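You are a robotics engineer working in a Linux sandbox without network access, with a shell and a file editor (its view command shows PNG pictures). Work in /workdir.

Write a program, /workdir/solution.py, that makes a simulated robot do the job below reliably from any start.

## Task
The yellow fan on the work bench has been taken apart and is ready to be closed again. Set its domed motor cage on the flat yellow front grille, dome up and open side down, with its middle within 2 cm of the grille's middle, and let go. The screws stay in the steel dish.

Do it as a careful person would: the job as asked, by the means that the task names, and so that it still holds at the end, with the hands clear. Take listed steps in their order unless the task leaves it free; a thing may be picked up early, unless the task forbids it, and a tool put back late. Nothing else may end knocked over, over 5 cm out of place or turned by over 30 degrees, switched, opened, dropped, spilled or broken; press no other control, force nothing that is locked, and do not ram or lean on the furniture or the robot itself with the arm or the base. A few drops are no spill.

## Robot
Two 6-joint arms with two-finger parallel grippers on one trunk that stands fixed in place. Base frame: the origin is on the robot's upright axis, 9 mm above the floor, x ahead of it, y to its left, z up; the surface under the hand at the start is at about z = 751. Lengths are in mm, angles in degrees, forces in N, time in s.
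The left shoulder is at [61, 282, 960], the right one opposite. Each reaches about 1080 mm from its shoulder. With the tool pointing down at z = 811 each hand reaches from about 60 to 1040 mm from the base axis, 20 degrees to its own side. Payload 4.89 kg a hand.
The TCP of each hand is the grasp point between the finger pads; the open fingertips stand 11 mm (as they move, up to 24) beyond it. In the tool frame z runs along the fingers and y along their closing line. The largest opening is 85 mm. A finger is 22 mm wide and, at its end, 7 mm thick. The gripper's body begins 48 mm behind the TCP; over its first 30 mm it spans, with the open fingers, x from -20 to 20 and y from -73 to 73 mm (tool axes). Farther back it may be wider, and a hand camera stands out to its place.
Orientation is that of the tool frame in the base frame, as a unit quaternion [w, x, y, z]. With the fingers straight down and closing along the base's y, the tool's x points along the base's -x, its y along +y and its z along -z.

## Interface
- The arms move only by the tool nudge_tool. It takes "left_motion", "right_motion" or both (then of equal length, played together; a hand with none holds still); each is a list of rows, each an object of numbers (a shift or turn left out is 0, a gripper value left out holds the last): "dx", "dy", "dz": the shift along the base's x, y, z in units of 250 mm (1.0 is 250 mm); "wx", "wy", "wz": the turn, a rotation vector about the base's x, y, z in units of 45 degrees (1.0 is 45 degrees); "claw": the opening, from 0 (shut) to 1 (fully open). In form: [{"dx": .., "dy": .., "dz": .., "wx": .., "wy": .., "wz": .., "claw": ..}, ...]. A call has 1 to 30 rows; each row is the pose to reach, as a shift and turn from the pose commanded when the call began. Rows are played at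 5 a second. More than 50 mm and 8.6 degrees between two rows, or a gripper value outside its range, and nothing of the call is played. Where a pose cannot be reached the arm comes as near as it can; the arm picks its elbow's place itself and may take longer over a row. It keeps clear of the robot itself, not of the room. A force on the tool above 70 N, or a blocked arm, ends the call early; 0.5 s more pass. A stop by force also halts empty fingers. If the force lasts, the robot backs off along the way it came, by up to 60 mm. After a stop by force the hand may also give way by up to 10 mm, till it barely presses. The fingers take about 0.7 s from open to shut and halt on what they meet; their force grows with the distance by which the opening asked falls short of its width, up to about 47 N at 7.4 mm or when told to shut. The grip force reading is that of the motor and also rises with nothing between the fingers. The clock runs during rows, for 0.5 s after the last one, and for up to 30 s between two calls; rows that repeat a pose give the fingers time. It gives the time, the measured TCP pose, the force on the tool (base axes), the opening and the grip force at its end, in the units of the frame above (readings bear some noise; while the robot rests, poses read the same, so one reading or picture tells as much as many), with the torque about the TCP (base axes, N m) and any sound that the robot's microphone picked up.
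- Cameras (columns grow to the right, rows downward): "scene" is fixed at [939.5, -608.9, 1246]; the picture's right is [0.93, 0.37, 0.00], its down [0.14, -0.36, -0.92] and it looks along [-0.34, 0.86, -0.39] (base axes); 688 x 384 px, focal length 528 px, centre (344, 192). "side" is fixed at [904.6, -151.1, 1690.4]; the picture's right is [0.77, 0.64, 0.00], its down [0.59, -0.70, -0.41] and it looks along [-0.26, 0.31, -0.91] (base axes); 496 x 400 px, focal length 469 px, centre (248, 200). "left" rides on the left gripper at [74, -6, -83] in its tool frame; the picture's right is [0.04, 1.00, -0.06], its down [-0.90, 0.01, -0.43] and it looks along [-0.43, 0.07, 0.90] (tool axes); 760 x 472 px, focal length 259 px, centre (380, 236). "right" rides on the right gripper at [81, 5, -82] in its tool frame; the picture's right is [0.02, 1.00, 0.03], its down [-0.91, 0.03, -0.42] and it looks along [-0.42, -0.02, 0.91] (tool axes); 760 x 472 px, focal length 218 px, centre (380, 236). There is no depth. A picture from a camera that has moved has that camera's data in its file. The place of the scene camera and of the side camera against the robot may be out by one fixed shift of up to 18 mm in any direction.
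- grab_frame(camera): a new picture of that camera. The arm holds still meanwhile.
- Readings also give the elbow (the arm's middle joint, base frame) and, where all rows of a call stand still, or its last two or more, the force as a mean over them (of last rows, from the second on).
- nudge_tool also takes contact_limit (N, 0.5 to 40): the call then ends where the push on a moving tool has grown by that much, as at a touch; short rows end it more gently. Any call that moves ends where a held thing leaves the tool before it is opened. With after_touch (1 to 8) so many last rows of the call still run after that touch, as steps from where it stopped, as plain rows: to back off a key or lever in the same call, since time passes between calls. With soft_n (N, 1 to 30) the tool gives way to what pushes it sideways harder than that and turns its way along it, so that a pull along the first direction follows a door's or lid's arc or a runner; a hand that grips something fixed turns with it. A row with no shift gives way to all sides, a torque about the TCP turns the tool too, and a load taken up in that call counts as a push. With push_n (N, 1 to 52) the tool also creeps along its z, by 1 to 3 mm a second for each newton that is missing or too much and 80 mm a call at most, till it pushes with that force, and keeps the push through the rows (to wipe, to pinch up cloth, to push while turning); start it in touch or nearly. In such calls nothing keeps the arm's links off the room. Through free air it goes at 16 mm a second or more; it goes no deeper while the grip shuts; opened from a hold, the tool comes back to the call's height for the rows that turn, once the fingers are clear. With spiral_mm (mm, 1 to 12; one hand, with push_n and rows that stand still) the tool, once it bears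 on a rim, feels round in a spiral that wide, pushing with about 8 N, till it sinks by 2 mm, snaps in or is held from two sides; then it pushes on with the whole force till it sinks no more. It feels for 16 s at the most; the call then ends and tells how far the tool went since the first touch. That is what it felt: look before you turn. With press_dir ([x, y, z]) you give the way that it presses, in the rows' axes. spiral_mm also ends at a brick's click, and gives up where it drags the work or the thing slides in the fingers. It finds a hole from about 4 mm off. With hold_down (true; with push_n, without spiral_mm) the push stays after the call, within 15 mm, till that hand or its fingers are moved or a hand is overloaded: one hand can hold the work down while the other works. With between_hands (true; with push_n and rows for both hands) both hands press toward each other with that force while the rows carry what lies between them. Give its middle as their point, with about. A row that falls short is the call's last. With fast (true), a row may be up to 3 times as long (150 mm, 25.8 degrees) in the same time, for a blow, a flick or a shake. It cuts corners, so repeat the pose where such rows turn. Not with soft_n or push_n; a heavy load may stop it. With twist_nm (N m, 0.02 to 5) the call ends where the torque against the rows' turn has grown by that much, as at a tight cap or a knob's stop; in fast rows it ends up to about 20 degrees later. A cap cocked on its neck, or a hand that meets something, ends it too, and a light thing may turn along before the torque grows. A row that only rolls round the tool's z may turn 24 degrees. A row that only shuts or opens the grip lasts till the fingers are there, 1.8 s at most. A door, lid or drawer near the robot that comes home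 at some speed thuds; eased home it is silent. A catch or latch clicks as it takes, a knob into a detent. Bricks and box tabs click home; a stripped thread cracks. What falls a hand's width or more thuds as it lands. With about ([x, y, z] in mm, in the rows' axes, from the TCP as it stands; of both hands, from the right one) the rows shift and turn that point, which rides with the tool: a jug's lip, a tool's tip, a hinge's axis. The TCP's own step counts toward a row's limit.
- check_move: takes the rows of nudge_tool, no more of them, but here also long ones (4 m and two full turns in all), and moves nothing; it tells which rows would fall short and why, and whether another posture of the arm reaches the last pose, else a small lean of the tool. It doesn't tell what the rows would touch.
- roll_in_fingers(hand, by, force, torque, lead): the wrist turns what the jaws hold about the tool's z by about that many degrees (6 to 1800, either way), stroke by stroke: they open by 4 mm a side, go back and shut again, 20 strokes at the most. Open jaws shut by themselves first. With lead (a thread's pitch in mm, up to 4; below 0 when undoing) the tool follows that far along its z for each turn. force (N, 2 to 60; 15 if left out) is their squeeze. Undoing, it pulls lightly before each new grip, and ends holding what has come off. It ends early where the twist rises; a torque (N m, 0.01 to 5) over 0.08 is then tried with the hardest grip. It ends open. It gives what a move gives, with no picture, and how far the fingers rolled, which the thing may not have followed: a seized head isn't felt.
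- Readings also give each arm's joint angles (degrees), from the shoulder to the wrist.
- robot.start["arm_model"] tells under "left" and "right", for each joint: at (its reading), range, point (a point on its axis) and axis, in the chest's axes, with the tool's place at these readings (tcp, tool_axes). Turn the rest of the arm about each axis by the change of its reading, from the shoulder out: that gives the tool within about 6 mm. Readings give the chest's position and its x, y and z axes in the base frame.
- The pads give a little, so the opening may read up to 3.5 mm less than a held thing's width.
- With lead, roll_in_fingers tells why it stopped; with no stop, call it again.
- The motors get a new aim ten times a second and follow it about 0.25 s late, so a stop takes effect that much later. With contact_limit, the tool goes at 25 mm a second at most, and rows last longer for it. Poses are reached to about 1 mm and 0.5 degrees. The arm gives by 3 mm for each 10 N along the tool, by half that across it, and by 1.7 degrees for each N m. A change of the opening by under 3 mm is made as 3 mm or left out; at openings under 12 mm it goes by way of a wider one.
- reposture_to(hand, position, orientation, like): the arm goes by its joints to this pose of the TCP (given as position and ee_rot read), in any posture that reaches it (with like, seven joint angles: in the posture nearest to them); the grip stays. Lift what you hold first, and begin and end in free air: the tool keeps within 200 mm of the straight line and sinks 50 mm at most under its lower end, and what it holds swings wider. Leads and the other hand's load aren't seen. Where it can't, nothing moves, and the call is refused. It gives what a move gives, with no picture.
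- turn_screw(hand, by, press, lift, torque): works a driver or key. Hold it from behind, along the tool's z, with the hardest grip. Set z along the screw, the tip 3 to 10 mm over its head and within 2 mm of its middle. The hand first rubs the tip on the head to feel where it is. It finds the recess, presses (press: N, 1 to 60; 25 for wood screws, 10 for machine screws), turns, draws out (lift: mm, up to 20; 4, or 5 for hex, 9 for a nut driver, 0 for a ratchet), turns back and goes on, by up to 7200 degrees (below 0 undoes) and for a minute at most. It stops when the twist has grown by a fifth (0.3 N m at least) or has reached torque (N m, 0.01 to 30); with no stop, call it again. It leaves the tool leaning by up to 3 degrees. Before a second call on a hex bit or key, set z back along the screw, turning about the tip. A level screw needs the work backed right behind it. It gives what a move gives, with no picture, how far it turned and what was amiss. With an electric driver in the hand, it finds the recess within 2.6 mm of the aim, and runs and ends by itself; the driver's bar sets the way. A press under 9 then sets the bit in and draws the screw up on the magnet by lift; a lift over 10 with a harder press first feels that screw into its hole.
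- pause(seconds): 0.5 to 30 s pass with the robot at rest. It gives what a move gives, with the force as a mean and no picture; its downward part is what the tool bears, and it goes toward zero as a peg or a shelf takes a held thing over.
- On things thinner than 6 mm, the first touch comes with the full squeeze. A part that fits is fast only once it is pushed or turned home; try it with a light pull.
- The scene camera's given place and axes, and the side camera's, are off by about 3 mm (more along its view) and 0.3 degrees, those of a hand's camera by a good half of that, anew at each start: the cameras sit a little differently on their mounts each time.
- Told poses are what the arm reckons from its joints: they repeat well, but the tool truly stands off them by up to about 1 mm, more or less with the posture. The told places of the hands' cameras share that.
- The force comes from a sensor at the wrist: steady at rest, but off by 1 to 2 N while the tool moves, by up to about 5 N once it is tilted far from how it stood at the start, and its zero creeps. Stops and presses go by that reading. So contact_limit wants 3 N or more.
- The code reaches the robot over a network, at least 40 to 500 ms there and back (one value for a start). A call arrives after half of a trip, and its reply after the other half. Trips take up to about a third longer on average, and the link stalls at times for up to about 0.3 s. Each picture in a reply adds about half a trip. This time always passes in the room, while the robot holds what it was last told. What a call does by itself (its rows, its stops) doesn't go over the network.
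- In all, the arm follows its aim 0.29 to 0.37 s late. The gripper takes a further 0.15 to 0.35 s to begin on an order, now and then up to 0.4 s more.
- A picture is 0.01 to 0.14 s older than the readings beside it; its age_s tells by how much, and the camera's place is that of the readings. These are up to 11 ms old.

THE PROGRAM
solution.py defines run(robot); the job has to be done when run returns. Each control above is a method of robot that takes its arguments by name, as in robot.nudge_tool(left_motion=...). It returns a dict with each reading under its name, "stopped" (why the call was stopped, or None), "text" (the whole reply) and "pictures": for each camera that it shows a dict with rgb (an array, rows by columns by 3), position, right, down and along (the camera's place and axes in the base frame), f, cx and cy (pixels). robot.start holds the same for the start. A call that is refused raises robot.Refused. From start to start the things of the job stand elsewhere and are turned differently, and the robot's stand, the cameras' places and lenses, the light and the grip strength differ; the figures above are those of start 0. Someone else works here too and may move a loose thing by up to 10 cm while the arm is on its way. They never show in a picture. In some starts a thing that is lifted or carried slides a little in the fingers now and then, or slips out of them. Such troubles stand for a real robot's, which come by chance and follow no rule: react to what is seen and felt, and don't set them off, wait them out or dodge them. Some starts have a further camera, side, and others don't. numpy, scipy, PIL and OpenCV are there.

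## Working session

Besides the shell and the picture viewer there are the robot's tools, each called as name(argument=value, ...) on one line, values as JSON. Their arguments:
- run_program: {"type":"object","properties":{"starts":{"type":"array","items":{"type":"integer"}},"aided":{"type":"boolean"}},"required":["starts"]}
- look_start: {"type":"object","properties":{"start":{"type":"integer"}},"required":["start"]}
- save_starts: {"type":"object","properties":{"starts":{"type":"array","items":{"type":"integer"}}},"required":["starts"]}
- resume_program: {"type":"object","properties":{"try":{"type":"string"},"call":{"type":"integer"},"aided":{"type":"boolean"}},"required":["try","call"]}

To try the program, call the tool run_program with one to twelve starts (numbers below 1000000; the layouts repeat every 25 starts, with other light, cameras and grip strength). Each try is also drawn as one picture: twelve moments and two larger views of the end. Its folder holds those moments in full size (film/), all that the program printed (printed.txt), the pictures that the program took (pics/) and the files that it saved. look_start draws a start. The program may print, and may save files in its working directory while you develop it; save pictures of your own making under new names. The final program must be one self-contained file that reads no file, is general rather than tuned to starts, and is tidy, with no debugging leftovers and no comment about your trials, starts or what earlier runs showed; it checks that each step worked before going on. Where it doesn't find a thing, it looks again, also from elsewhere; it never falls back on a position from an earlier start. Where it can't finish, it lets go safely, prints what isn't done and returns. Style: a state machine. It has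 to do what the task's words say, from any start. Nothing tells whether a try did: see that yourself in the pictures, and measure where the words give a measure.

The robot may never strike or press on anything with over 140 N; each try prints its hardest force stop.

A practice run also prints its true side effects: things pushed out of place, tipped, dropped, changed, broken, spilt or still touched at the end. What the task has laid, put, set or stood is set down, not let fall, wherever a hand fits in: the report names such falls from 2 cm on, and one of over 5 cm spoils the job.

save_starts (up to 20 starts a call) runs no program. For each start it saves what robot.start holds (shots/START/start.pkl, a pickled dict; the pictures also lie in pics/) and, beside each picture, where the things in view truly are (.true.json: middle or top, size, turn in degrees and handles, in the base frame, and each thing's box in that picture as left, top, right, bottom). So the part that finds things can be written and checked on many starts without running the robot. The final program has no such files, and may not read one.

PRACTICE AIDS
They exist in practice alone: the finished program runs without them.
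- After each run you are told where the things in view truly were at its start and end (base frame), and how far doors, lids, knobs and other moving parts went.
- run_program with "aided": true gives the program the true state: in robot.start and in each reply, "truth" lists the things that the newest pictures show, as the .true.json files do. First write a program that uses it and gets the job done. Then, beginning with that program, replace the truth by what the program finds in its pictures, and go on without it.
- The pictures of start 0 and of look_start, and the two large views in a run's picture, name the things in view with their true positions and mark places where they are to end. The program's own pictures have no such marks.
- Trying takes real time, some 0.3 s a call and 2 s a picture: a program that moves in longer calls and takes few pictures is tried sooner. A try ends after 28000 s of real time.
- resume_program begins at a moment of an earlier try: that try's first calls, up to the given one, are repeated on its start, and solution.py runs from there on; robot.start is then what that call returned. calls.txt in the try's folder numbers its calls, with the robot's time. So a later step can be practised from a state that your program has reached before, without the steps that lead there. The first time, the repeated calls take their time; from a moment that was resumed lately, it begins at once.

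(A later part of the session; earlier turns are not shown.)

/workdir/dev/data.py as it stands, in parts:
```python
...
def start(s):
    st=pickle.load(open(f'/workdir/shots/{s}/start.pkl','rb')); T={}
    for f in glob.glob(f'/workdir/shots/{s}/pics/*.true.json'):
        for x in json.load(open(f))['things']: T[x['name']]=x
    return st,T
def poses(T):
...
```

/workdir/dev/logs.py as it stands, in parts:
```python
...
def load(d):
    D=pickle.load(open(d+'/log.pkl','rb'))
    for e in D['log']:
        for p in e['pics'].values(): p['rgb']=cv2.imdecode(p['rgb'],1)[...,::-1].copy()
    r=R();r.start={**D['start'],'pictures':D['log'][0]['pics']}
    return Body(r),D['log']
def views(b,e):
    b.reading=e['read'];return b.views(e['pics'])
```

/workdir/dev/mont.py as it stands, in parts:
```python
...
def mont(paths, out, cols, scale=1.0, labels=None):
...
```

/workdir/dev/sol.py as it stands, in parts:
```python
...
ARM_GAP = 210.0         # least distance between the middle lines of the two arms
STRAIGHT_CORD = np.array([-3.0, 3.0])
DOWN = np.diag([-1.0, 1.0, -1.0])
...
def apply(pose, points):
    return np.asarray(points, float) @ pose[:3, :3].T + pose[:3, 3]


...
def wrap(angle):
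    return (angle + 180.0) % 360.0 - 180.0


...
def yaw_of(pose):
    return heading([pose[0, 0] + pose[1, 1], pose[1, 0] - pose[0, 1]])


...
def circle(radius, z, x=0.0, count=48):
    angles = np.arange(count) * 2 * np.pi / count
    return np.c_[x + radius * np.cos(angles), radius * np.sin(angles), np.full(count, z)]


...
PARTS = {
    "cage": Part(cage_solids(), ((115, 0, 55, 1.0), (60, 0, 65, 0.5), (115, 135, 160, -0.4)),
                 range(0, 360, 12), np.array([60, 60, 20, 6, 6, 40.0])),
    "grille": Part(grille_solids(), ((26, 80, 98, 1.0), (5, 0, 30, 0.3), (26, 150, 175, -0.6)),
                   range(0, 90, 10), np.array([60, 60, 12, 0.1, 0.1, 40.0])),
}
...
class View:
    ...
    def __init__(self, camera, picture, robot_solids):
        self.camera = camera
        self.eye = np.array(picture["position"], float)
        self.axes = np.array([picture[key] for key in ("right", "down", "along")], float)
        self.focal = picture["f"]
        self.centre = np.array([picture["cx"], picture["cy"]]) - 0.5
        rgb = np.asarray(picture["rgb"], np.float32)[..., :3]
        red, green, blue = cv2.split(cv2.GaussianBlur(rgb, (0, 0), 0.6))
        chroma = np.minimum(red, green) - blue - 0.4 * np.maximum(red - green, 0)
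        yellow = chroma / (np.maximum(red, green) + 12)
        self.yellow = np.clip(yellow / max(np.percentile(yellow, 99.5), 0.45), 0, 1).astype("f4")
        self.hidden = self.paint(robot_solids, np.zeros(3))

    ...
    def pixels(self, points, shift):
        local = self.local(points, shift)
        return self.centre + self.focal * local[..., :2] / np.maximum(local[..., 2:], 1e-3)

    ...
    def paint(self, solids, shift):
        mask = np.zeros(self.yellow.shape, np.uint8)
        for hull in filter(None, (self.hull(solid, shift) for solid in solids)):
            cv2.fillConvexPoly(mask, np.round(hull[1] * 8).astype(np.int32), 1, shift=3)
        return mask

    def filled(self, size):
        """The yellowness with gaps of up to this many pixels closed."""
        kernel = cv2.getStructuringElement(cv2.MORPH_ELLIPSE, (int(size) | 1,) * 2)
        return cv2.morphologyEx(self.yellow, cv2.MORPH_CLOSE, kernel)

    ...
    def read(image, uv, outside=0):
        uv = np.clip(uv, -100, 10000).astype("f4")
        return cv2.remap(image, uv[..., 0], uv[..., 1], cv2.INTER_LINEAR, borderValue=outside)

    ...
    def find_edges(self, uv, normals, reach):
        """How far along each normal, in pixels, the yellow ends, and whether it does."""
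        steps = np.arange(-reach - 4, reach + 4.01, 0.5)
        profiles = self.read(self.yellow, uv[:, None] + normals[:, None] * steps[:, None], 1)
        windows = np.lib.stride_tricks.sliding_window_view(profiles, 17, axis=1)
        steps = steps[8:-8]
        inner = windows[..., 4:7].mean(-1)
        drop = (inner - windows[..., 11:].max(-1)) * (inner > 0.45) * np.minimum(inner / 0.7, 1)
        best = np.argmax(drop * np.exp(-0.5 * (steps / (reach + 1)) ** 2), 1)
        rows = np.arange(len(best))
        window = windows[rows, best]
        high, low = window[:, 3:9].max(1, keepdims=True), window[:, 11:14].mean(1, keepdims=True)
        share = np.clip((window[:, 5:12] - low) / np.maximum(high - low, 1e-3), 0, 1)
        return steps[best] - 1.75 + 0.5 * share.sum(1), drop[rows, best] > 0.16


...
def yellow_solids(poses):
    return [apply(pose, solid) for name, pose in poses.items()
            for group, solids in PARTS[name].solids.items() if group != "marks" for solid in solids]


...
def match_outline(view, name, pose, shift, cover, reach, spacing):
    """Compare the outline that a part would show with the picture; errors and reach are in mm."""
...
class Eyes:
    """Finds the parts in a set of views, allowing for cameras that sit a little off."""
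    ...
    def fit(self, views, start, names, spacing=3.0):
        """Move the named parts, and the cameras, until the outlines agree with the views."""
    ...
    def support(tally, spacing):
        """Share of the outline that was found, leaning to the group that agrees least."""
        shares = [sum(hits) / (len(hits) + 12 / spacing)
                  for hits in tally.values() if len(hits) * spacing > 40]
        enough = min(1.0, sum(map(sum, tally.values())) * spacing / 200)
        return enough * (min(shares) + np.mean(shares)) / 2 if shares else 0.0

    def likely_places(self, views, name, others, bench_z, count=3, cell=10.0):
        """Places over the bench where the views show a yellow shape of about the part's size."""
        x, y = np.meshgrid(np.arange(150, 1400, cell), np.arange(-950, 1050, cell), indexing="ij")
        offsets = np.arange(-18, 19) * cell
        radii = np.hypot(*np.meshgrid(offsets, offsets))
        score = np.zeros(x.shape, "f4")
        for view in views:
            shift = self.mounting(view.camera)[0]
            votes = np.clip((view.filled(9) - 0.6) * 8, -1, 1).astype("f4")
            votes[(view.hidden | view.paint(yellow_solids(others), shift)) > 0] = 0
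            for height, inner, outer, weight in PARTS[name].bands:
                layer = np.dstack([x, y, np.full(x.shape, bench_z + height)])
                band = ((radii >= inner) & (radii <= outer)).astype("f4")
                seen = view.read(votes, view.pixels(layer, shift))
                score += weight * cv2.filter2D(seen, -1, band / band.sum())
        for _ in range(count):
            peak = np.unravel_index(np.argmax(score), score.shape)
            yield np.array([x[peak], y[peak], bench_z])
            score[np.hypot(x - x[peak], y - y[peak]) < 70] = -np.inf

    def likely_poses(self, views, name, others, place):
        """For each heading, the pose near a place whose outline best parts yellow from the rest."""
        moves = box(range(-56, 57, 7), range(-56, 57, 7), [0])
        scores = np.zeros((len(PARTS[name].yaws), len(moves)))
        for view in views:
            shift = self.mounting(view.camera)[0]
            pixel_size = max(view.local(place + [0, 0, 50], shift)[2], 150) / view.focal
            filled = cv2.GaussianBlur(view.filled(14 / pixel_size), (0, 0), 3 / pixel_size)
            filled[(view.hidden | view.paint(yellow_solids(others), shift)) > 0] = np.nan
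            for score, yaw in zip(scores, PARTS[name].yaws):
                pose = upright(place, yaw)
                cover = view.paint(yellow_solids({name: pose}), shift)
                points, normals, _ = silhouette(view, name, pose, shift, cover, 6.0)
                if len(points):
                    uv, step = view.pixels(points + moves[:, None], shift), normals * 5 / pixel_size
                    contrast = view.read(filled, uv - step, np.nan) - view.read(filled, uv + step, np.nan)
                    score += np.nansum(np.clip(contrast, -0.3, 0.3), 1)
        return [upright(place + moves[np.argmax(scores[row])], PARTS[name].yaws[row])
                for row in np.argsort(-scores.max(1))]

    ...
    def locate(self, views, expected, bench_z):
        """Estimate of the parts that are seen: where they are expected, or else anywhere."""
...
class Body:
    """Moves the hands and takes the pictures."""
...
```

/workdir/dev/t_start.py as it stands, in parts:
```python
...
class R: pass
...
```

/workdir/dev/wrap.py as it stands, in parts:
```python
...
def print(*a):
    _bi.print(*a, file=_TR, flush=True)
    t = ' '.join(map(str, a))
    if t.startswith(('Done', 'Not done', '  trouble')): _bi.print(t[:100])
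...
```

```bash
cd /workdir && cat dev/logs.py; echo ------; cat dev/t_log.py; echo ------; cat dev/t_dbg2.py; echo -----; cat dev/t_start.py; echo ----; cat dev/data.py; ls shots | wc -l; ls shots | tr '\n' ' '
```

```text
import sys,pickle,glob
sys.path.insert(0,'/workdir/dev')
from sol import *
from data import poses as tposes
class R: pass
def load(d):
    D=pickle.load(open(d+'/log.pkl','rb'))
    for e in D['log']:
        for p in e['pics'].values(): p['rgb']=cv2.imdecode(p['rgb'],1)[...,::-1].copy()
    r=R();r.start={**D['start'],'pictures':D['log'][0]['pics']}
    return Body(r),D['log']
def views(b,e):
    b.reading=e['read'];return b.views(e['pics'])
------
import sys,time,pickle
sys.path.insert(0,'dev')
from sol import *
from data import start,poses
from t_start import err,R
from over import overlay
from mont import mont
st,T=start(0);r=R();r.start=st;b=Body(r)
L=pickle.load(open('runs/003_start0/log.pkl','rb'))
ims=[]
for i,e in enumerate(L):
    if e['cam']=='left' and i+1<len(L) and L[i+1]['cam']=='scene':
        b.reading=e['read'];pics={'left':e['pic'],'scene':L[i+1]['pic']}
        TT={t['name']:t for t in L[i+1]['truth']};C,G=poses(TT)
        V=b.views(pics)
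        for exp in ({},{'cage':C@upright((3,-2,2),2),'grille':G@upright((2,2,-2),1)}):
            t=time.process_time();E=Eyes().locate(V,exp,751)
            print(i,{k:round(float(v),2) for k,v in E.support.items()},'| C',err(E.poses['cage'],C) if 'cage' in E.poses else None,'| G',err(E.poses['grille'],G,90) if 'grille' in E.poses else None,round(time.process_time()-t,1),flush=True)
        print('    cord',cord_side(V[0],E.poses['cage'],E.shifts['left']))
        for h in HANDS:
            P=b.arms[h].postures(b.tool(h));print('   ',h,P.slack.round(),P.pan.round(1),P.roll.round(1),b.reading[h+'_joint angles'],b.reading[h+'_elbow'],P.skeleton[0,2].round())
        ims.append(overlay(V[0],e['pic']['rgb'],E.poses,E.shifts['left']))
mont(ims,'dev/a.png',3,0.45)
------
import sys,time
sys.path.insert(0,'dev')
from sol import *
from data import start,poses
from t_start import err,R
from mont import mont
ims=[];lab=[]
for s in map(int,sys.argv[1:]):
    st,T=start(s);C,G=poses(T);r=R();r.start=st
    b=Body(r);V=b.views(st['pictures'])
    for v in V:
        c=apply(C,[0,0,60]);uv=v.pixels(c,np.zeros(3));d=np.linalg.norm(c-v.eye);ps=d/v.focal
        k=int(14/ps)|1
        solid=cv2.morphologyEx(v.yellow,cv2.MORPH_CLOSE,cv2.getStructuringElement(cv2.MORPH_ELLIPSE,(k,k)))
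        h=int(200/ps)
        rgb=np.asarray(st['pictures'][v.camera]['rgb'])[...,::-1].copy()
        g=cv2.cvtColor((solid*255).astype('u1'),cv2.COLOR_GRAY2BGR);g[v.hidden>0,2]=160
        for im in (rgb,g):
            M=np.float32([[100/h,0,100-100/h*uv[0]],[0,100/h,100-100/h*uv[1]]])
            ims.append(cv2.warpAffine(im,M,(200,200)));lab.append(f'{s}{v.camera}')
mont(ims,'dev/a.png',8,1,lab)
-----
import sys,time
sys.path.insert(0,'dev')
import sol
from sol import *
from data import start,poses
class R: pass
def err(P,T,sym=360):
    d=(P-T)[:3,3]; return f'{d[0]:5.1f} {d[1]:5.1f} {d[2]:5.1f} yaw {wrap((yaw_of(P)-yaw_of(T))*360/sym)*sym/360:5.1f} tilt {tilt_of(P):4.1f}'
if __name__=='__main__':
  for s in range(20):
    st,T=start(s);C,G=poses(T);r=R();r.start=st
    b=Body(r);pics=dict(st['pictures'])
    for k in sys.argv[1:]: pics.pop(k)
    t=time.process_time();e=Eyes().locate(b.views(pics),{},BENCH_Z)
    print(s,{k:round(float(v),2) for k,v in e.support.items()},'| C',err(e.poses['cage'],C) if 'cage' in e.poses else None,'| G',err(e.poses['grille'],G,90) if 'grille' in e.poses else None,round(time.process_time()-t,1),flush=True)
----
import pickle, json, glob, numpy as np
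from base import Rz
def start(s):
    st=pickle.load(open(f'/workdir/shots/{s}/start.pkl','rb')); T={}
    for f in glob.glob(f'/workdir/shots/{s}/pics/*.true.json'):
        for x in json.load(open(f))['things']: T[x['name']]=x
    return st,T
def poses(T):
    from scipy.spatial.transform import Rotation as Rot
    C=np.eye(4);G=np.eye(4)
    if 'desk fan' in T:
        G[:3,:3]=Rz(T['desk fan']['yaw']);G[:3,3]=np.array(T['desk fan']['centre'])-[0,0,16]
    else: G=None
    if 'desk fan impeller' in T and 'desk fan motor cage' in T:
        a=np.array(T['desk fan impeller']['axis'],float);a/=np.linalg.norm(a)
        v=np.cross([0,0,1],a); s=np.linalg.norm(v)
        tilt=Rot.from_rotvec(v/s*np.arctan2(s,a[2])).as_matrix() if s>1e-6 else np.eye(3)
        C[:3,:3]=tilt@Rz(T['desk fan motor cage']['yaw']-90);C[:3,3]=np.array(T['desk fan impeller']['pivot'])-19*a
    else: C=None
    return C,G
20
0 1 10 11 12 13 14 15 16 17 18 19 2 3 4 5 6 7 8 9 
```

```bash
cd /workdir && cat dev/mont.py; cat > dev/t_sup.py <<'E'
import sys
sys.path.insert(0,'/workdir/dev')
from logs import *
from mont import mont
def draw(b,e,name,pose,shifts,poses,size=380):
    out=[]
    for v in views(b,e):
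        sh=shifts[v.camera]
        cover=v.paint(yellow_solids(poses),sh)
        m=match_outline(v,name,pose,sh,cover,2,3.0)
        rgb=e['pics'][v.camera]['rgb'][...,::-1].copy()
        c=apply(pose,[10,0,60]);uv=v.pixels(c,sh);ps=np.linalg.norm(c-v.eye)/v.focal
        k=size/(330/ps)
        M=np.float32([[k,0,size/2-k*uv[0]],[0,k,size/2-k*uv[1]]])
        im=cv2.warpAffine(rgb,M,(size,size),flags=cv2.INTER_CUBIC)
        ye=cv2.warpAffine(cv2.cvtColor((v.yellow*255).astype('u1'),cv2.COLOR_GRAY2BGR),M,(size,size))
        if m is not None:
            noise=np.hypot(0.5,0.6*m.pixel_size);ok=m.found&(abs(m.errors)<2*noise)
            P=v.pixels(m.points,sh)*k+M[:,2]
            for p,o,f in zip(P,ok,m.found):
                cv2.circle(ye,tuple(np.round(p).astype(int)),1,(0,255,0) if o else (255,128,0) if f else (0,0,255),-1)
            print(v.camera,{g:f'{ok[m.groups==g].sum()}/{(m.groups==g).sum()}' for g in np.unique(m.groups)})
        out.append((im,ye))
    return [a for a,_ in out]+[a for _,a in out]
if __name__=='__main__':
    b,L=load(sys.argv[1]);ims=[]
    for i in map(int,sys.argv[2:]):
        e=L[i];poses={**e['expected'],**e['est']['poses']}
        E=Eyes();E.fixed_shifts=e['fixed'];est=E.fit(views(b,e),poses,list(poses))
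        print(i,est.support)
        ims+=draw(b,e,'cage',est.poses['cage'],est.shifts,est.poses)
    mont(ims,'/workdir/dev/a.png',len(e['pics']),1)
E
python dev/t_sup.py runs/015_start3007 1 2
```

```text
import sys, cv2, numpy as np, os
def mont(paths, out, cols, scale=1.0, labels=None):
    ims=[cv2.imread(p) if isinstance(p,str) else p for p in paths]
    ims=[cv2.resize(i,None,fx=scale,fy=scale,interpolation=cv2.INTER_AREA if scale<1 else cv2.INTER_CUBIC) if i is not None else np.zeros((10,10,3),np.uint8) for i in ims]
    H=max(i.shape[0] for i in ims);W=max(i.shape[1] for i in ims)
    rows=(len(ims)+cols-1)//cols
    M=np.zeros((rows*H,cols*W,3),np.uint8)
    for k,i in enumerate(ims):
        r,c=divmod(k,cols);M[r*H:r*H+i.shape[0],c*W:c*W+i.shape[1]]=i
        if labels: cv2.putText(M,str(labels[k]),(c*W+5,r*H+20),0,0.7,(0,0,255),2)
    cv2.imwrite(out,M)
if __name__=='__main__':
    for c in ['scene','side','left','right']:
        mont([f'shots/{s}/pics/000_{c}.png' for s in range(20)],f'dev/m_{c}.png',4,0.65,list(range(20)))
1 {'cage': np.float64(0.6025243066119055), 'grille': np.float64(0.9661033785931611)}
right {np.str_('body'): '78/168', np.str_('marks'): '70/72', np.str_('stand'): '57/60'}
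2 {'cage': np.float64(0.44424782053703804), 'grille': np.float64(0.9230966438008383)}
scene {np.str_('body'): '35/84', np.str_('marks'): '36/36', np.str_('stand'): '13/25'}
right {np.str_('body'): '78/208', np.str_('marks'): '37/64', np.str_('stand'): '32/65'}
```

View /workdir/dev/a.png

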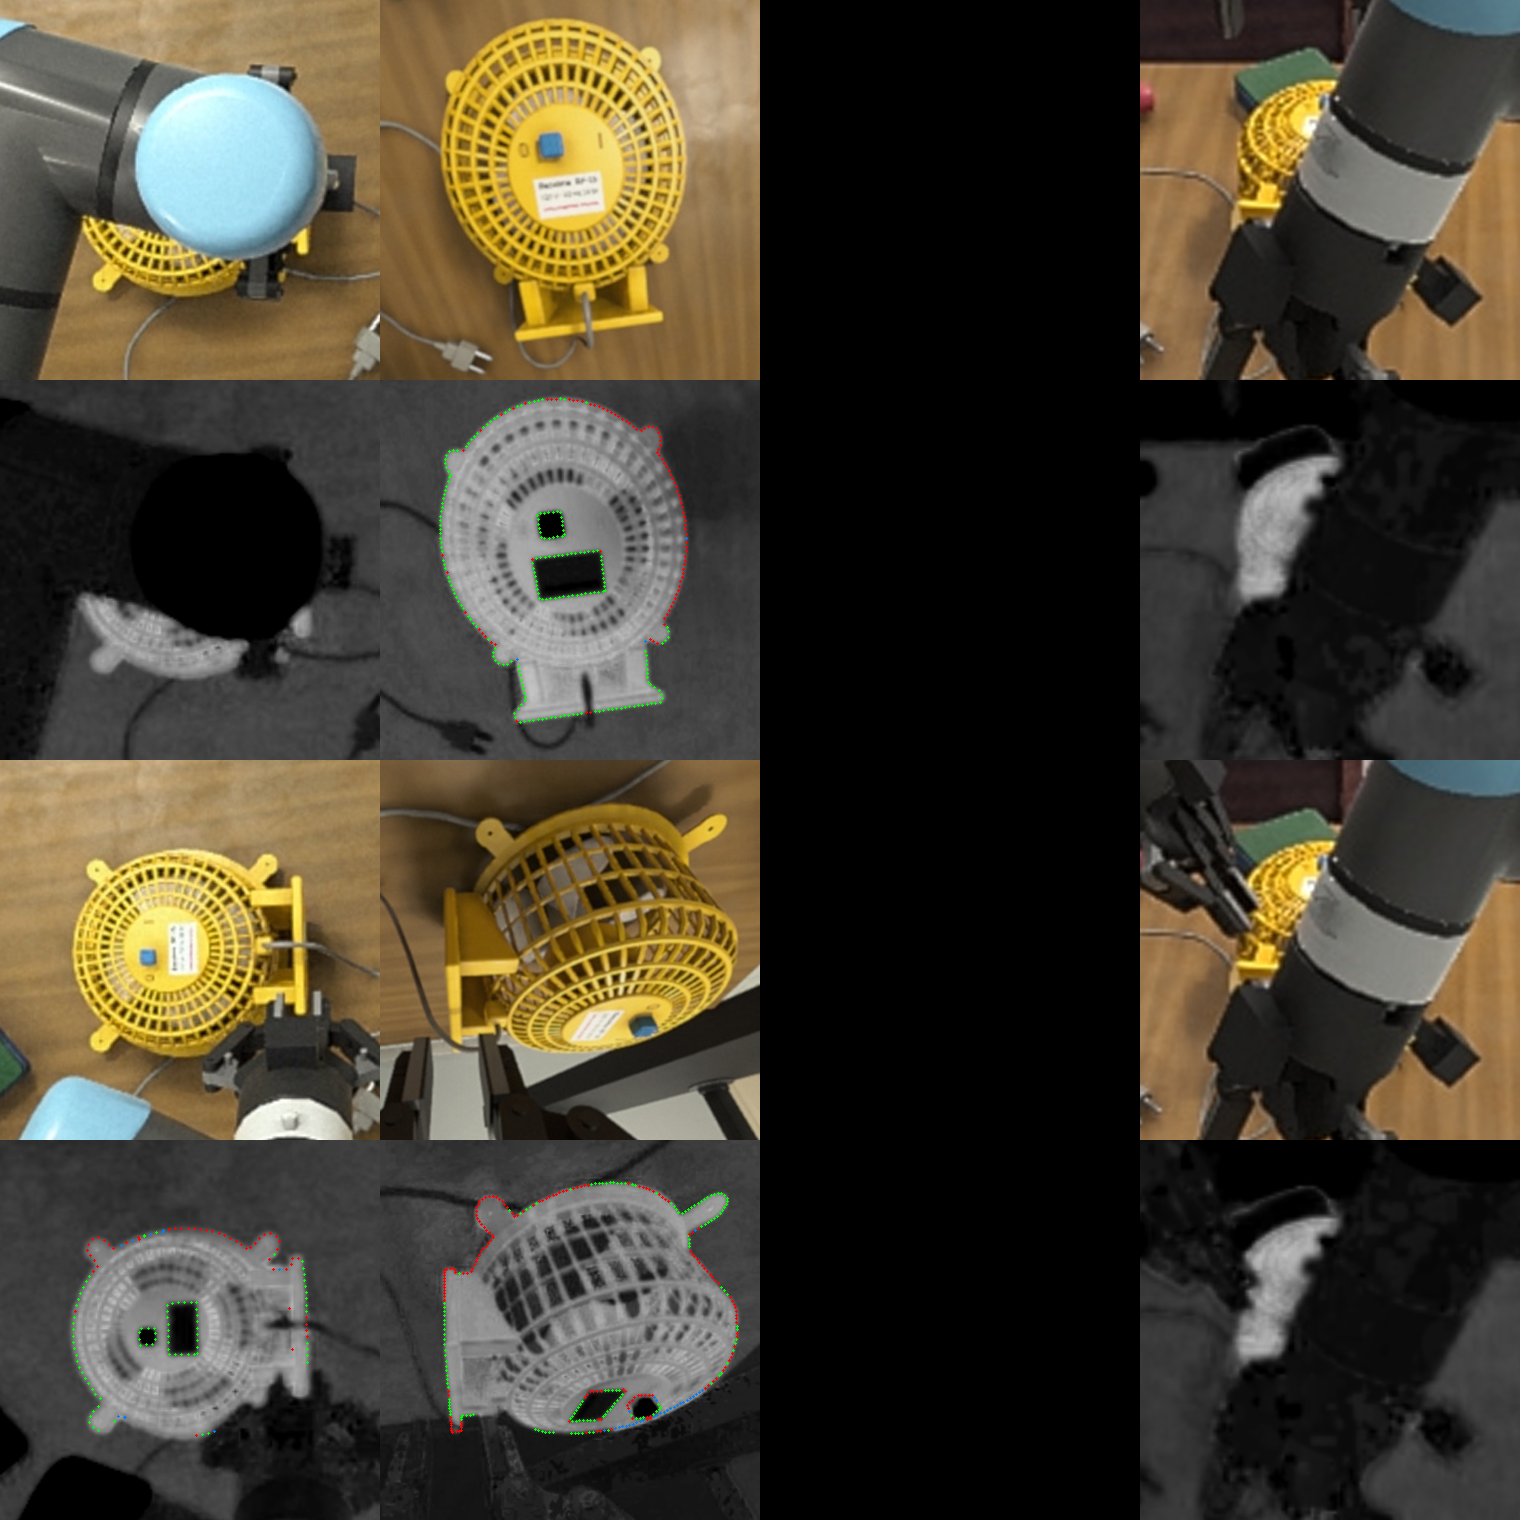

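```bash
cd /workdir && cat > dev/t_col.py <<'E'
import sys
sys.path.insert(0,'/workdir/dev')
from logs import *
import glob
def stats(v,rgb,pose,name,sh):
    m=v.paint(yellow_solids({name:pose}),sh);inn=(cv2.erode(m,np.ones((5,5)))&~v.hidden)>0
    out=(cv2.dilate(m,np.ones((25,25)))&~cv2.dilate(m,np.ones((9,9)))&~v.hidden)>0
    if inn.sum()<300 or out.sum()<50: return None
    r,g,b=cv2.split(cv2.GaussianBlur(rgb.astype('f4'),(0,0),0.6))
    y=(np.minimum(r,g)-b-0.4*np.maximum(r-g,0))/(np.maximum(r,g)+12)
    top=inn&(y>np.percentile(y[inn],50))
    return f'in {np.median(rgb[top],0)} y {np.median(y[top]):.2f} | out {np.median(rgb[out],0)} y {np.median(y[out]):.2f} | p99.5 {np.percentile(y,99.5):.2f}'
for d in sys.argv[1:]:
    b,L=load(d);e=L[1]
    for v in views(b,e):
        for n,P in e['est']['poses'].items():
            s=stats(v,e['pics'][v.camera]['rgb'],P,n,e['est']['shifts'][v.camera])
            if s and (n=='cage' or '3007' in d): print(d[-5:],v.camera,n,s)
E
python dev/t_col.py runs/015_start3007 runs/015_start3000 runs/015_start3001 runs/015_start3002; grep -h "see cage" runs/01[2345]*/trace.txt | awk '{for(i=1;i<=NF;i++) if($i ~ /^[01]\.[0-9]+$/ && $(i-1) ~ /\)$|None/) print $i}' | sort -n | uniq -c | awk '{printf "%s:%s ",$2,$1}'
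```

```text
t3007 scene grille in [198. 184.   3.] y 0.82 | out [122.   93.   49.5] y 0.23 | p99.5 0.83
t3007 right cage in [208. 167.  38.] y 0.50 | out [136. 106.  63.] y 0.20 | p99.5 0.78
t3007 right grille in [185. 165.   2.] y 0.78 | out [117.  87.  46.] y 0.22 | p99.5 0.78
t3007 left grille in [176. 167.   1.] y 0.86 | out [95. 75. 40.] y 0.26 | p99.5 0.90
t3007 side grille in [158.5 138.    6. ] y 0.70 | out [115.  86.  55.] y 0.17 | p99.5 0.74
t3000 scene cage in [140.  112.5   6. ] y 0.57 | out [130.  94.  69.] y 0.07 | p99.5 0.72
t3000 right cage in [220. 187.  30.] y 0.61 | out [159. 114.  78.] y 0.10 | p99.5 0.75
t3000 left cage in [91. 75.  8.] y 0.57 | out [95. 80. 67.] y 0.08 | p99.5 0.84
t3000 side cage in [177. 147.  31.] y 0.52 | out [155. 113.  86.] y 0.06 | p99.5 0.71
t3001 scene cage in [84. 82.  9.] y 0.73 | out [119. 108.  73.] y 0.22 | p99.5 0.79
t3001 right cage in [211. 200.  17.] y 0.77 | out [150. 121.  71.] y 0.21 | p99.5 0.94
t3001 left cage in [82. 84.  5.] y 0.77 | out [72. 71. 50.] y 0.26 | p99.5 0.90
t3001 side cage in [87. 85. 21.] y 0.60 | out [102.  92.  64.] y 0.19 | p99.5 0.82
t3002 scene cage in [144. 118.  27.] y 0.51 | out [133. 108.  73.] y 0.18 | p99.5 0.64
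t3002 right cage in [240. 188.  31.] y 0.52 | out [145. 103.  66.] y 0.13 | p99.5 0.64
t3002 left cage in [112.  92.  17.] y 0.53 | out [83. 75. 63.] y 0.10 | p99.5 0.76
0.41:1 0.42:1 0.43:1 0.44:1 0.45:1 0.46:3 0.47:4 0.48:2 0.49:2 0.53:1 0.61:8 0.62:7 0.63:2 0.64:4 0.65:1 0.66:1 0.68:1 0.69:3 0.7:2 0.71:1 0.72:3 0.73:5 0.74:7 0.75:12 0.76:15 0.77:12 0.78:12 0.79:10 0.8:8 0.81:16 0.82:12 0.83:19 0.84:35 0.85:45 0.86:46 0.87:44 0.88:51 0.89:57 0.9:46 0.91:32 0.92:23 0.93:16 0.94:8 0.95:2 
```

save_starts(starts=[4000,4001,4002,4003,4004,4005,4006,4007,4008,4009,4010,4011,4012,4013,4014,4015,4016,4017,4018,4019])

```text
shots/4000: start.pkl, pics/000_scene.true.json, pics/000_right.true.json, pics/000_left.true.json, pics/000_side.true.json
shots/4001: start.pkl, pics/000_scene.true.json, pics/000_right.true.json, pics/000_left.true.json, pics/000_side.true.json
shots/4002: start.pkl, pics/000_scene.true.json, pics/000_right.true.json, pics/000_left.true.json, pics/000_side.true.json
shots/4003: start.pkl, pics/000_scene.true.json, pics/000_right.true.json, pics/000_left.true.json, pics/000_side.true.json
shots/4004: start.pkl, pics/000_scene.true.json, pics/000_right.true.json, pics/000_left.true.json, pics/000_side.true.json
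shots/4005: start.pkl, pics/000_scene.true.json, pics/000_right.true.json, pics/000_left.true.json, pics/000_side.true.json
shots/4006: start.pkl, pics/000_scene.true.json, pics/000_right.true.json, pics/000_left.true.json, pics/000_side.true.json
shots/4007: start.pkl, pics/000_scene.true.json, pics/000_right.true.json, pics/000_left.true.json, pics/000_side.true.json
shots/4008: start.pkl, pics/000_scene.true.json, pics/000_right.true.json, pics/000_left.true.json, pics/000_side.true.json
shots/4009: start.pkl, pics/000_scene.true.json, pics/000_right.true.json, pics/000_left.true.json, pics/000_side.true.json
shots/4010: start.pkl, pics/000_scene.true.json, pics/000_right.true.json, pics/000_left.true.json, pics/000_side.true.json
shots/4011: start.pkl, pics/000_scene.true.json, pics/000_right.true.json, pics/000_left.true.json, pics/000_side.true.json
shots/4012: start.pkl, pics/000_scene.true.json, pics/000_right.true.json, pics/000_left.true.json, pics/000_side.true.json
shots/4013: start.pkl, pics/000_scene.true.json, pics/000_right.true.json, pics/000_left.true.json, pics/000_side.true.json
shots/4014: start.pkl, pics/000_scene.true.json, pics/000_right.true.json, pics/000_left.true.json, pics/000_side.true.json
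shots/4015: start.pkl, pics/000_scene.true.json, pics/000_right.true.json, pics/000_left.true.json, pics/000_side.true.json
shots/4016: start.pkl, pics/000_scene.true.json, pics/000_right.true.json, pics/000_left.true.json, pics/000_side.true.json
shots/4017: start.pkl, pics/000_scene.true.json, pics/000_right.true.json, pics/000_left.true.json, pics/000_side.true.json
shots/4018: start.pkl, pics/000_scene.true.json, pics/000_right.true.json, pics/000_left.true.json, pics/000_side.true.json
shots/4019: start.pkl, pics/000_scene.true.json, pics/000_right.true.json, pics/000_left.true.json, pics/000_side.true.json
```

save_starts(starts=[4025,4026,4027,4028,4029,4030,4031,4032,4033,4034,4035,4036,4037,4038,4039,4040,4041,4042,4043,4044])

```text
shots/4025: start.pkl, pics/000_scene.true.json, pics/000_right.true.json, pics/000_left.true.json, pics/000_side.true.json
shots/4026: start.pkl, pics/000_scene.true.json, pics/000_right.true.json, pics/000_left.true.json, pics/000_side.true.json
shots/4027: start.pkl, pics/000_scene.true.json, pics/000_right.true.json, pics/000_left.true.json, pics/000_side.true.json
shots/4028: start.pkl, pics/000_scene.true.json, pics/000_right.true.json, pics/000_left.true.json, pics/000_side.true.json
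shots/4029: start.pkl, pics/000_scene.true.json, pics/000_right.true.json, pics/000_left.true.json, pics/000_side.true.json
shots/4030: start.pkl, pics/000_scene.true.json, pics/000_right.true.json, pics/000_left.true.json, pics/000_side.true.json
shots/4031: start.pkl, pics/000_scene.true.json, pics/000_right.true.json, pics/000_left.true.json, pics/000_side.true.json
shots/4032: start.pkl, pics/000_scene.true.json, pics/000_right.true.json, pics/000_left.true.json, pics/000_side.true.json
shots/4033: start.pkl, pics/000_scene.true.json, pics/000_right.true.json, pics/000_left.true.json, pics/000_side.true.json
shots/4034: start.pkl, pics/000_scene.true.json, pics/000_right.true.json, pics/000_left.true.json, pics/000_side.true.json
shots/4035: start.pkl, pics/000_scene.true.json, pics/000_right.true.json, pics/000_left.true.json, pics/000_side.true.json
shots/4036: start.pkl, pics/000_scene.true.json, pics/000_right.true.json, pics/000_left.true.json, pics/000_side.true.json
shots/4037: start.pkl, pics/000_scene.true.json, pics/000_right.true.json, pics/000_left.true.json, pics/000_side.true.json
shots/4038: start.pkl, pics/000_scene.true.json, pics/000_right.true.json, pics/000_left.true.json, pics/000_side.true.json
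shots/4039: start.pkl, pics/000_scene.true.json, pics/000_right.true.json, pics/000_left.true.json, pics/000_side.true.json
shots/4040: start.pkl, pics/000_scene.true.json, pics/000_right.true.json, pics/000_left.true.json, pics/000_side.true.json
shots/4041: start.pkl, pics/000_scene.true.json, pics/000_right.true.json, pics/000_left.true.json, pics/000_side.true.json
shots/4042: start.pkl, pics/000_scene.true.json, pics/000_right.true.json, pics/000_left.true.json, pics/000_side.true.json
shots/4043: start.pkl, pics/000_scene.true.json, pics/000_right.true.json, pics/000_left.true.json, pics/000_side.true.json
shots/4044: start.pkl, pics/000_scene.true.json, pics/000_right.true.json, pics/000_left.true.json, pics/000_side.true.json
```

save_starts(starts=[4050,4051,4052,4053,4054,4055,4056,4057,4058,4059,4060,4061,4062,4063,4064,4065,4066,4067,4068,4069])

```text
shots/4050: start.pkl, pics/000_scene.true.json, pics/000_right.true.json, pics/000_left.true.json, pics/000_side.true.json
shots/4051: start.pkl, pics/000_scene.true.json, pics/000_right.true.json, pics/000_left.true.json, pics/000_side.true.json
shots/4052: start.pkl, pics/000_scene.true.json, pics/000_right.true.json, pics/000_left.true.json, pics/000_side.true.json
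shots/4053: start.pkl, pics/000_scene.true.json, pics/000_right.true.json, pics/000_left.true.json, pics/000_side.true.json
shots/4054: start.pkl, pics/000_scene.true.json, pics/000_right.true.json, pics/000_left.true.json, pics/000_side.true.json
shots/4055: start.pkl, pics/000_scene.true.json, pics/000_right.true.json, pics/000_left.true.json, pics/000_side.true.json
shots/4056: start.pkl, pics/000_scene.true.json, pics/000_right.true.json, pics/000_left.true.json, pics/000_side.true.json
shots/4057: start.pkl, pics/000_scene.true.json, pics/000_right.true.json, pics/000_left.true.json, pics/000_side.true.json
shots/4058: start.pkl, pics/000_scene.true.json, pics/000_right.true.json, pics/000_left.true.json, pics/000_side.true.json
shots/4059: start.pkl, pics/000_scene.true.json, pics/000_right.true.json, pics/000_left.true.json, pics/000_side.true.json
shots/4060: start.pkl, pics/000_scene.true.json, pics/000_right.true.json, pics/000_left.true.json, pics/000_side.true.json
shots/4061: start.pkl, pics/000_scene.true.json, pics/000_right.true.json, pics/000_left.true.json, pics/000_side.true.json
shots/4062: start.pkl, pics/000_scene.true.json, pics/000_right.true.json, pics/000_left.true.json, pics/000_side.true.json
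shots/4063: start.pkl, pics/000_scene.true.json, pics/000_right.true.json, pics/000_left.true.json, pics/000_side.true.json
shots/4064: start.pkl, pics/000_scene.true.json, pics/000_right.true.json, pics/000_left.true.json, pics/000_side.true.json
shots/4065: start.pkl, pics/000_scene.true.json, pics/000_right.true.json, pics/000_left.true.json, pics/000_side.true.json
shots/4066: start.pkl, pics/000_scene.true.json, pics/000_right.true.json, pics/000_left.true.json, pics/000_side.true.json
shots/4067: start.pkl, pics/000_scene.true.json, pics/000_right.true.json, pics/000_left.true.json, pics/000_side.true.json
shots/4068: start.pkl, pics/000_scene.true.json, pics/000_right.true.json, pics/000_left.true.json, pics/000_side.true.json
shots/4069: start.pkl, pics/000_scene.true.json, pics/000_right.true.json, pics/000_left.true.json, pics/000_side.true.json
```

save_starts(starts=[4075,4076,4077,4078,4079,4080,4081,4082,4083,4084,4085,4086,4087,4088,4089,4090,4091,4092,4093,4094])

```text
shots/4075: start.pkl, pics/000_scene.true.json, pics/000_right.true.json, pics/000_left.true.json, pics/000_side.true.json
shots/4076: start.pkl, pics/000_scene.true.json, pics/000_right.true.json, pics/000_left.true.json, pics/000_side.true.json
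shots/4077: start.pkl, pics/000_scene.true.json, pics/000_right.true.json, pics/000_left.true.json, pics/000_side.true.json
shots/4078: start.pkl, pics/000_scene.true.json, pics/000_right.true.json, pics/000_left.true.json, pics/000_side.true.json
shots/4079: start.pkl, pics/000_scene.true.json, pics/000_right.true.json, pics/000_left.true.json, pics/000_side.true.json
shots/4080: start.pkl, pics/000_scene.true.json, pics/000_right.true.json, pics/000_left.true.json, pics/000_side.true.json
shots/4081: start.pkl, pics/000_scene.true.json, pics/000_right.true.json, pics/000_left.true.json, pics/000_side.true.json
shots/4082: start.pkl, pics/000_scene.true.json, pics/000_right.true.json, pics/000_left.true.json, pics/000_side.true.json
shots/4083: start.pkl, pics/000_scene.true.json, pics/000_right.true.json, pics/000_left.true.json, pics/000_side.true.json
shots/4084: start.pkl, pics/000_scene.true.json, pics/000_right.true.json, pics/000_left.true.json, pics/000_side.true.json
shots/4085: start.pkl, pics/000_scene.true.json, pics/000_right.true.json, pics/000_left.true.json, pics/000_side.true.json
shots/4086: start.pkl, pics/000_scene.true.json, pics/000_right.true.json, pics/000_left.true.json, pics/000_side.true.json
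shots/4087: start.pkl, pics/000_scene.true.json, pics/000_right.true.json, pics/000_left.true.json, pics/000_side.true.json
shots/4088: start.pkl, pics/000_scene.true.json, pics/000_right.true.json, pics/000_left.true.json, pics/000_side.true.json
shots/4089: start.pkl, pics/000_scene.true.json, pics/000_right.true.json, pics/000_left.true.json, pics/000_side.true.json
shots/4090: start.pkl, pics/000_scene.true.json, pics/000_right.true.json, pics/000_left.true.json, pics/000_side.true.json
shots/4091: start.pkl, pics/000_scene.true.json, pics/000_right.true.json, pics/000_left.true.json, pics/000_side.true.json
shots/4092: start.pkl, pics/000_scene.true.json, pics/000_right.true.json, pics/000_left.true.json, pics/000_side.true.json
shots/4093: start.pkl, pics/000_scene.true.json, pics/000_right.true.json, pics/000_left.true.json, pics/000_side.true.json
shots/4094: start.pkl, pics/000_scene.true.json, pics/000_right.true.json, pics/000_left.true.json, pics/000_side.true.json
```

save_starts(starts=[4100,4101,4102,4103,4104,4105,4106,4107,4108,4109,4110,4111,4112,4113,4114,4115,4116,4117,4118,4119])

```text
shots/4100: start.pkl, pics/000_scene.true.json, pics/000_right.true.json, pics/000_left.true.json, pics/000_side.true.json
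shots/4101: start.pkl, pics/000_scene.true.json, pics/000_right.true.json, pics/000_left.true.json, pics/000_side.true.json
shots/4102: start.pkl, pics/000_scene.true.json, pics/000_right.true.json, pics/000_left.true.json, pics/000_side.true.json
shots/4103: start.pkl, pics/000_scene.true.json, pics/000_right.true.json, pics/000_left.true.json, pics/000_side.true.json
shots/4104: start.pkl, pics/000_scene.true.json, pics/000_right.true.json, pics/000_left.true.json, pics/000_side.true.json
shots/4105: start.pkl, pics/000_scene.true.json, pics/000_right.true.json, pics/000_left.true.json, pics/000_side.true.json
shots/4106: start.pkl, pics/000_scene.true.json, pics/000_right.true.json, pics/000_left.true.json, pics/000_side.true.json
shots/4107: start.pkl, pics/000_scene.true.json, pics/000_right.true.json, pics/000_left.true.json, pics/000_side.true.json
shots/4108: start.pkl, pics/000_scene.true.json, pics/000_right.true.json, pics/000_left.true.json, pics/000_side.true.json
shots/4109: start.pkl, pics/000_scene.true.json, pics/000_right.true.json, pics/000_left.true.json, pics/000_side.true.json
shots/4110: start.pkl, pics/000_scene.true.json, pics/000_right.true.json, pics/000_left.true.json, pics/000_side.true.json
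shots/4111: start.pkl, pics/000_scene.true.json, pics/000_right.true.json, pics/000_left.true.json, pics/000_side.true.json
shots/4112: start.pkl, pics/000_scene.true.json, pics/000_right.true.json, pics/000_left.true.json, pics/000_side.true.json
shots/4113: start.pkl, pics/000_scene.true.json, pics/000_right.true.json, pics/000_left.true.json, pics/000_side.true.json
shots/4114: start.pkl, pics/000_scene.true.json, pics/000_right.true.json, pics/000_left.true.json, pics/000_side.true.json
shots/4115: start.pkl, pics/000_scene.true.json, pics/000_right.true.json, pics/000_left.true.json, pics/000_side.true.json
shots/4116: start.pkl, pics/000_scene.true.json, pics/000_right.true.json, pics/000_left.true.json, pics/000_side.true.json
shots/4117: start.pkl, pics/000_scene.true.json, pics/000_right.true.json, pics/000_left.true.json, pics/000_side.true.json
shots/4118: start.pkl, pics/000_scene.true.json, pics/000_right.true.json, pics/000_left.true.json, pics/000_side.true.json
shots/4119: start.pkl, pics/000_scene.true.json, pics/000_right.true.json, pics/000_left.true.json, pics/000_side.true.json
```

```bash
cd /workdir && nproc && ls shots | wc -l && cat > dev/t_col2.py <<'E'
import sys,os,pickle
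sys.path.insert(0,'/workdir/dev')
from sol import *
from data import start,poses
from t_start import R
from multiprocessing import Pool
def one(s):
    st,T=start(s);C,G=poses(T);r=R();r.start=st;b=Body(r);out=[]
    if C is None or G is None: return out
    V=b.views(st['pictures']);E=Eyes().fit(V,{'cage':C,'grille':G},['cage','grille'])
    for v in V:
        rgb=cv2.GaussianBlur(np.asarray(st['pictures'][v.camera]['rgb'],'f4')[...,:3],(0,0),0.6)
        sh=E.shifts[v.camera];allm=v.paint(yellow_solids(E.poses),sh)
        r_,g,b_=cv2.split(rgb);y=(np.minimum(r_,g)-b_-0.4*np.maximum(r_-g,0))/(np.maximum(r_,g)+12)
        for n,P in E.poses.items():
            m=v.paint(yellow_solids({n:P}),sh)
            other=v.paint(yellow_solids({k:p for k,p in E.poses.items() if k!=n}),sh)
            band=(cv2.erode(m,np.ones((3,3)))&~cv2.erode(m,np.ones((7,7)))&~v.hidden&~other)>0
            outm=(cv2.dilate(m,np.ones((15,15)))&~cv2.dilate(allm,np.ones((7,7)))&~v.hidden)>0
            if band.sum()<100 or outm.sum()<100: continue
            out.append(dict(s=s,cam=v.camera,n=n,i=rgb[band],o=rgb[outm],yi=y[band],yo=y[outm],top=np.percentile(y,99.5),sup=E.support[n]))
    return out
if __name__=='__main__':
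    S=sorted(map(int,os.listdir('shots')))
    with Pool(4) as p: D=sum(p.map(one,S),[])
    pickle.dump(D,open('dev/col.pkl','wb'))
    for n in PARTS:
        d=[x for x in D if x['n']==n]
        q=lambda a:np.round(np.percentile(a,[0,2,10,50,90,98,100]),2)
        print(n,len(d),'\n in',q([np.median(x['yi']) for x in d]),'\n out',q([np.median(x['yo']) for x in d]),'\n diff',q([np.median(x['yi'])-np.median(x['yo']) for x in d]),'\n in/top',q([np.median(x['yi'])/max(x['top'],.45) for x in d]),'\n sup',q([x['sup'] for x in d]))
        print(sorted({(round(float(x['sup']),2),x['s']) for x in d})[:10])
E
OMP_NUM_THREADS=1 OPENBLAS_NUM_THREADS=1 python dev/t_col2.py
```

```text
2
120
cage 480 
 in [0.31 0.37 0.44 0.56 0.67 0.71 0.78] 
 out [-0.05  0.01  0.06  0.14  0.23  0.28  0.43] 
 diff [0.16 0.25 0.3  0.41 0.51 0.56 0.63] 
 in/top [0.46 0.55 0.63 0.8  0.88 0.91 0.94] 
 sup [0.53 0.8  0.84 0.89 0.94 0.95 0.95]
[(0.53, 4102), (0.77, 4093), (0.8, 18), (0.8, 4007), (0.8, 4035), (0.8, 4066), (0.81, 4079), (0.82, 4056), (0.82, 4076), (0.83, 4059)]
grille 451 
 in [0.34 0.39 0.47 0.59 0.71 0.77 0.83] 
 out [-0.04  0.02  0.07  0.15  0.24  0.3   0.45] 
 diff [0.17 0.26 0.32 0.42 0.55 0.62 0.67] 
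 in/top [0.44 0.61 0.73 0.83 0.9  0.93 1.01] 
 sup [0.62 0.8  0.91 0.94 0.96 0.97 0.97]
[(0.62, 4094), (0.77, 4100), (0.8, 4113), (0.88, 1), (0.88, 4028), (0.88, 4077), (0.89, 4035), (0.89, 4115), (0.9, 4057), (0.9, 4068)]
```

```bash
cd /workdir && cp dev/sol.py dev/sol_v2.py && python - <<'E'
s=open('dev/sol.py').read()
def rep(a,b):
    global s
    assert s.count(a)==1,(a,s.count(a))
    s=s.replace(a,b)
rep('''        yellow = chroma / (np.maximum(red, green) + 12)
        self.yellow = np.clip(yellow / max(np.percentile(yellow, 99.5), 0.45), 0, 1).astype("f4")
''','''        self.yellow = np.clip(chroma / (np.maximum(red, green) + 12), 0, 1).astype("f4")
''')
rep('''        """How far along each normal, in pixels, the yellow ends, and whether it does."""
        steps = np.arange(-reach - 4, reach + 4.01, 0.5)
        profiles = self.read(self.yellow, uv[:, None] + normals[:, None] * steps[:, None], 1)
''','''        """How far along each normal, in pixels, a part's own yellow ends, and whether it does."""
        steps = np.arange(-reach - 4, reach + 4.01, 0.5)
        profiles = self.read(self.yellow, uv[:, None] + normals[:, None] * steps[:, None], 1)
        profiles = np.minimum(profiles / max(np.median(profiles.max(1)), PALEST_YELLOW), 1)
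''')
rep('''            votes = np.clip((view.filled(9) - 0.6) * 8, -1, 1).astype("f4")
''','''            votes = np.clip((view.filled(9) - PALEST_YELLOW) * 8, -1, 1).astype("f4")
''')
rep("np.clip(contrast, -0.3, 0.3)","np.clip(contrast, -0.2, 0.2)")
rep('''STRAIGHT_CORD = np''','''PALEST_YELLOW = 0.36    # on a scale from grey, 0, to pure yellow, 1; the wooden bench stays below it
STRAIGHT_CORD = np''')
open('dev/sol.py','w').write(s)
E
cat > dev/t_all.py <<'E'
import sys,os,time,importlib
sys.path.insert(0,'/workdir/dev')
import numpy as np,cv2
cv2.setNumThreads(1)
M=importlib.import_module(sys.argv[1]);mode=sys.argv[2]
from data import start,poses
from multiprocessing import Pool
class R: pass
def one(s):
    st,T=start(s);C,G=poses(T);r=R();r.start=st;b=M.Body(r);pics={k:dict(v) for k,v in st['pictures'].items()}
    rng=np.random.default_rng(s)
    if 'n' in mode: pics.pop('side')
    if 'h' in mode:
        for p in pics.values():
            a=np.asarray(p['rgb'],'f4')[...,:3];g=a.mean(2,keepdims=True)
            a=g+(a-g)*rng.uniform(.75,1.15);a=a*rng.uniform(.9,1.1,3)*rng.uniform(.7,1.2)
            a=cv2.GaussianBlur(a,(0,0),rng.uniform(.3,.9))+rng.normal(0,3,a.shape)
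            p['rgb']=np.clip(a,0,255).astype('u1')
    t=time.process_time();e=M.Eyes().locate(b.views(pics),{},M.BENCH_Z);out=[s,time.process_time()-t]
    for n,P,sym in (('cage',C,360),('grille',G,90)):
        if n in e.poses: out+=[e.support[n],np.linalg.norm((e.poses[n]-P)[:2,3]),abs(M.wrap((M.yaw_of(e.poses[n])-M.yaw_of(P))*360/sym)*sym/360)]
        else: out+=[e.support.get(n,0),np.nan,np.nan]
    return out
if __name__=='__main__':
    S=sorted(map(int,os.listdir('shots')))
    with Pool(2) as p: A=np.array(p.map(one,S))
    np.set_printoptions(suppress=True,precision=2,linewidth=150)
    print(sys.argv[1:],'time',A[:,1].mean().round(1),A[:,1].max().round(1))
    for n,c in (('cage',2),('grille',5)):
        print(n,'sup',np.percentile(A[:,c],[0,2,10,50]),'xy',np.nanpercentile(A[:,c+1],[50,90,100]),'yaw',np.nanpercentile(A[:,c+2],[50,90,100]),'missed',A[np.isnan(A[:,c+1]),0],'wrong',A[(A[:,c+1]>20)|(A[:,c+2]>8),0],'low',A[A[:,c]<.7,0])
E
export OMP_NUM_THREADS=1 OPENBLAS_NUM_THREADS=1; time python dev/t_all.py sol -; python dev/t_all.py sol nh
```

```text
['sol', '-'] time 0.7 1.9
cage sup [0.83 0.85 0.87 0.91] xy [1.42 2.35 4.03] yaw [0.31 0.49 0.67] missed [] wrong [] low []
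grille sup [0.8  0.89 0.92 0.94] xy [2.26 3.76 6.46] yaw [0.23 0.51 0.63] missed [] wrong [] low []
['sol', 'nh'] time 0.7 3.1
cage sup [0.   0.77 0.82 0.88] xy [1.44 2.52 4.73] yaw [0.29 0.53 0.91] missed [4093.] wrong [] low [4093.]
grille sup [0.72 0.83 0.86 0.91] xy [2.21 3.92 7.4 ] yaw [0.26 0.6  0.75] missed [] wrong [] low []
real	0m44.781s
user	1m26.075s
sys	0m0.742s
```

```bash
cd /workdir && export OMP_NUM_THREADS=1 OPENBLAS_NUM_THREADS=1; python dev/t_all.py sol_v2 -; python dev/t_all.py sol_v2 nh; cat > dev/t_one.py <<'E'
import sys
sys.path.insert(0,'/workdir/dev')
from sol import *
from data import start,poses
from mont import mont
class R: pass
s=int(sys.argv[1]);st,T=start(s);C,G=poses(T);r=R();r.start=st;b=Body(r);pics={k:dict(v) for k,v in st['pictures'].items()}
rng=np.random.default_rng(s);pics.pop('side')
for p in pics.values():
    a=np.asarray(p['rgb'],'f4')[...,:3];g=a.mean(2,keepdims=True)
    a=g+(a-g)*rng.uniform(.75,1.15);a=a*rng.uniform(.9,1.1,3)*rng.uniform(.7,1.2)
    a=cv2.GaussianBlur(a,(0,0),rng.uniform(.3,.9))+rng.normal(0,3,a.shape)
    p['rgb']=np.clip(a,0,255).astype('u1')
V=b.views(pics);E=Eyes()
print(C[:3,3],G[:3,3],[p for p in E.likely_places(V,'cage',{},760)],E.fit(V,{'cage':C,'grille':G},['cage','grille']).support)
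mont([pics[v.camera]['rgb'][...,::-1] for v in V]+[cv2.cvtColor((v.yellow*255).astype('u1'),cv2.COLOR_GRAY2BGR) for v in V],'dev/a.png',3,0.6)
E
python dev/t_one.py 4093
```

```text
['sol_v2', '-'] time 0.8 3.4
cage sup [0.36 0.78 0.84 0.89] xy [1.4  2.31 3.99] yaw [0.31 0.5  0.68] missed [4102. 4110.] wrong [] low [4102. 4110.]
grille sup [0.44 0.78 0.91 0.94] xy [2.04 3.61 6.08] yaw [0.23 0.51 0.64] missed [4110.] wrong [] low [4094. 4110.]
['sol_v2', 'nh'] time 0.7 2.8
cage sup [0.   0.69 0.79 0.87] xy [1.5  2.52 4.69] yaw [0.29 0.52 0.76] missed [4093.] wrong [] low [4035. 4093. 4102.]
grille sup [0.44 0.77 0.84 0.9 ] xy [2.09 3.92 7.35] yaw [0.24 0.64 0.81] missed [4094. 4100.] wrong [] low [4094. 4100.]
[ 641. -210.  758.] [947. 109. 758.] [array([900.,  80., 760.]), array([970.,  70., 760.]), array([940., 140., 760.])] {'cage': np.float64(0.8774311466229727), 'grille': np.float64(0.9308337001173709)}
```

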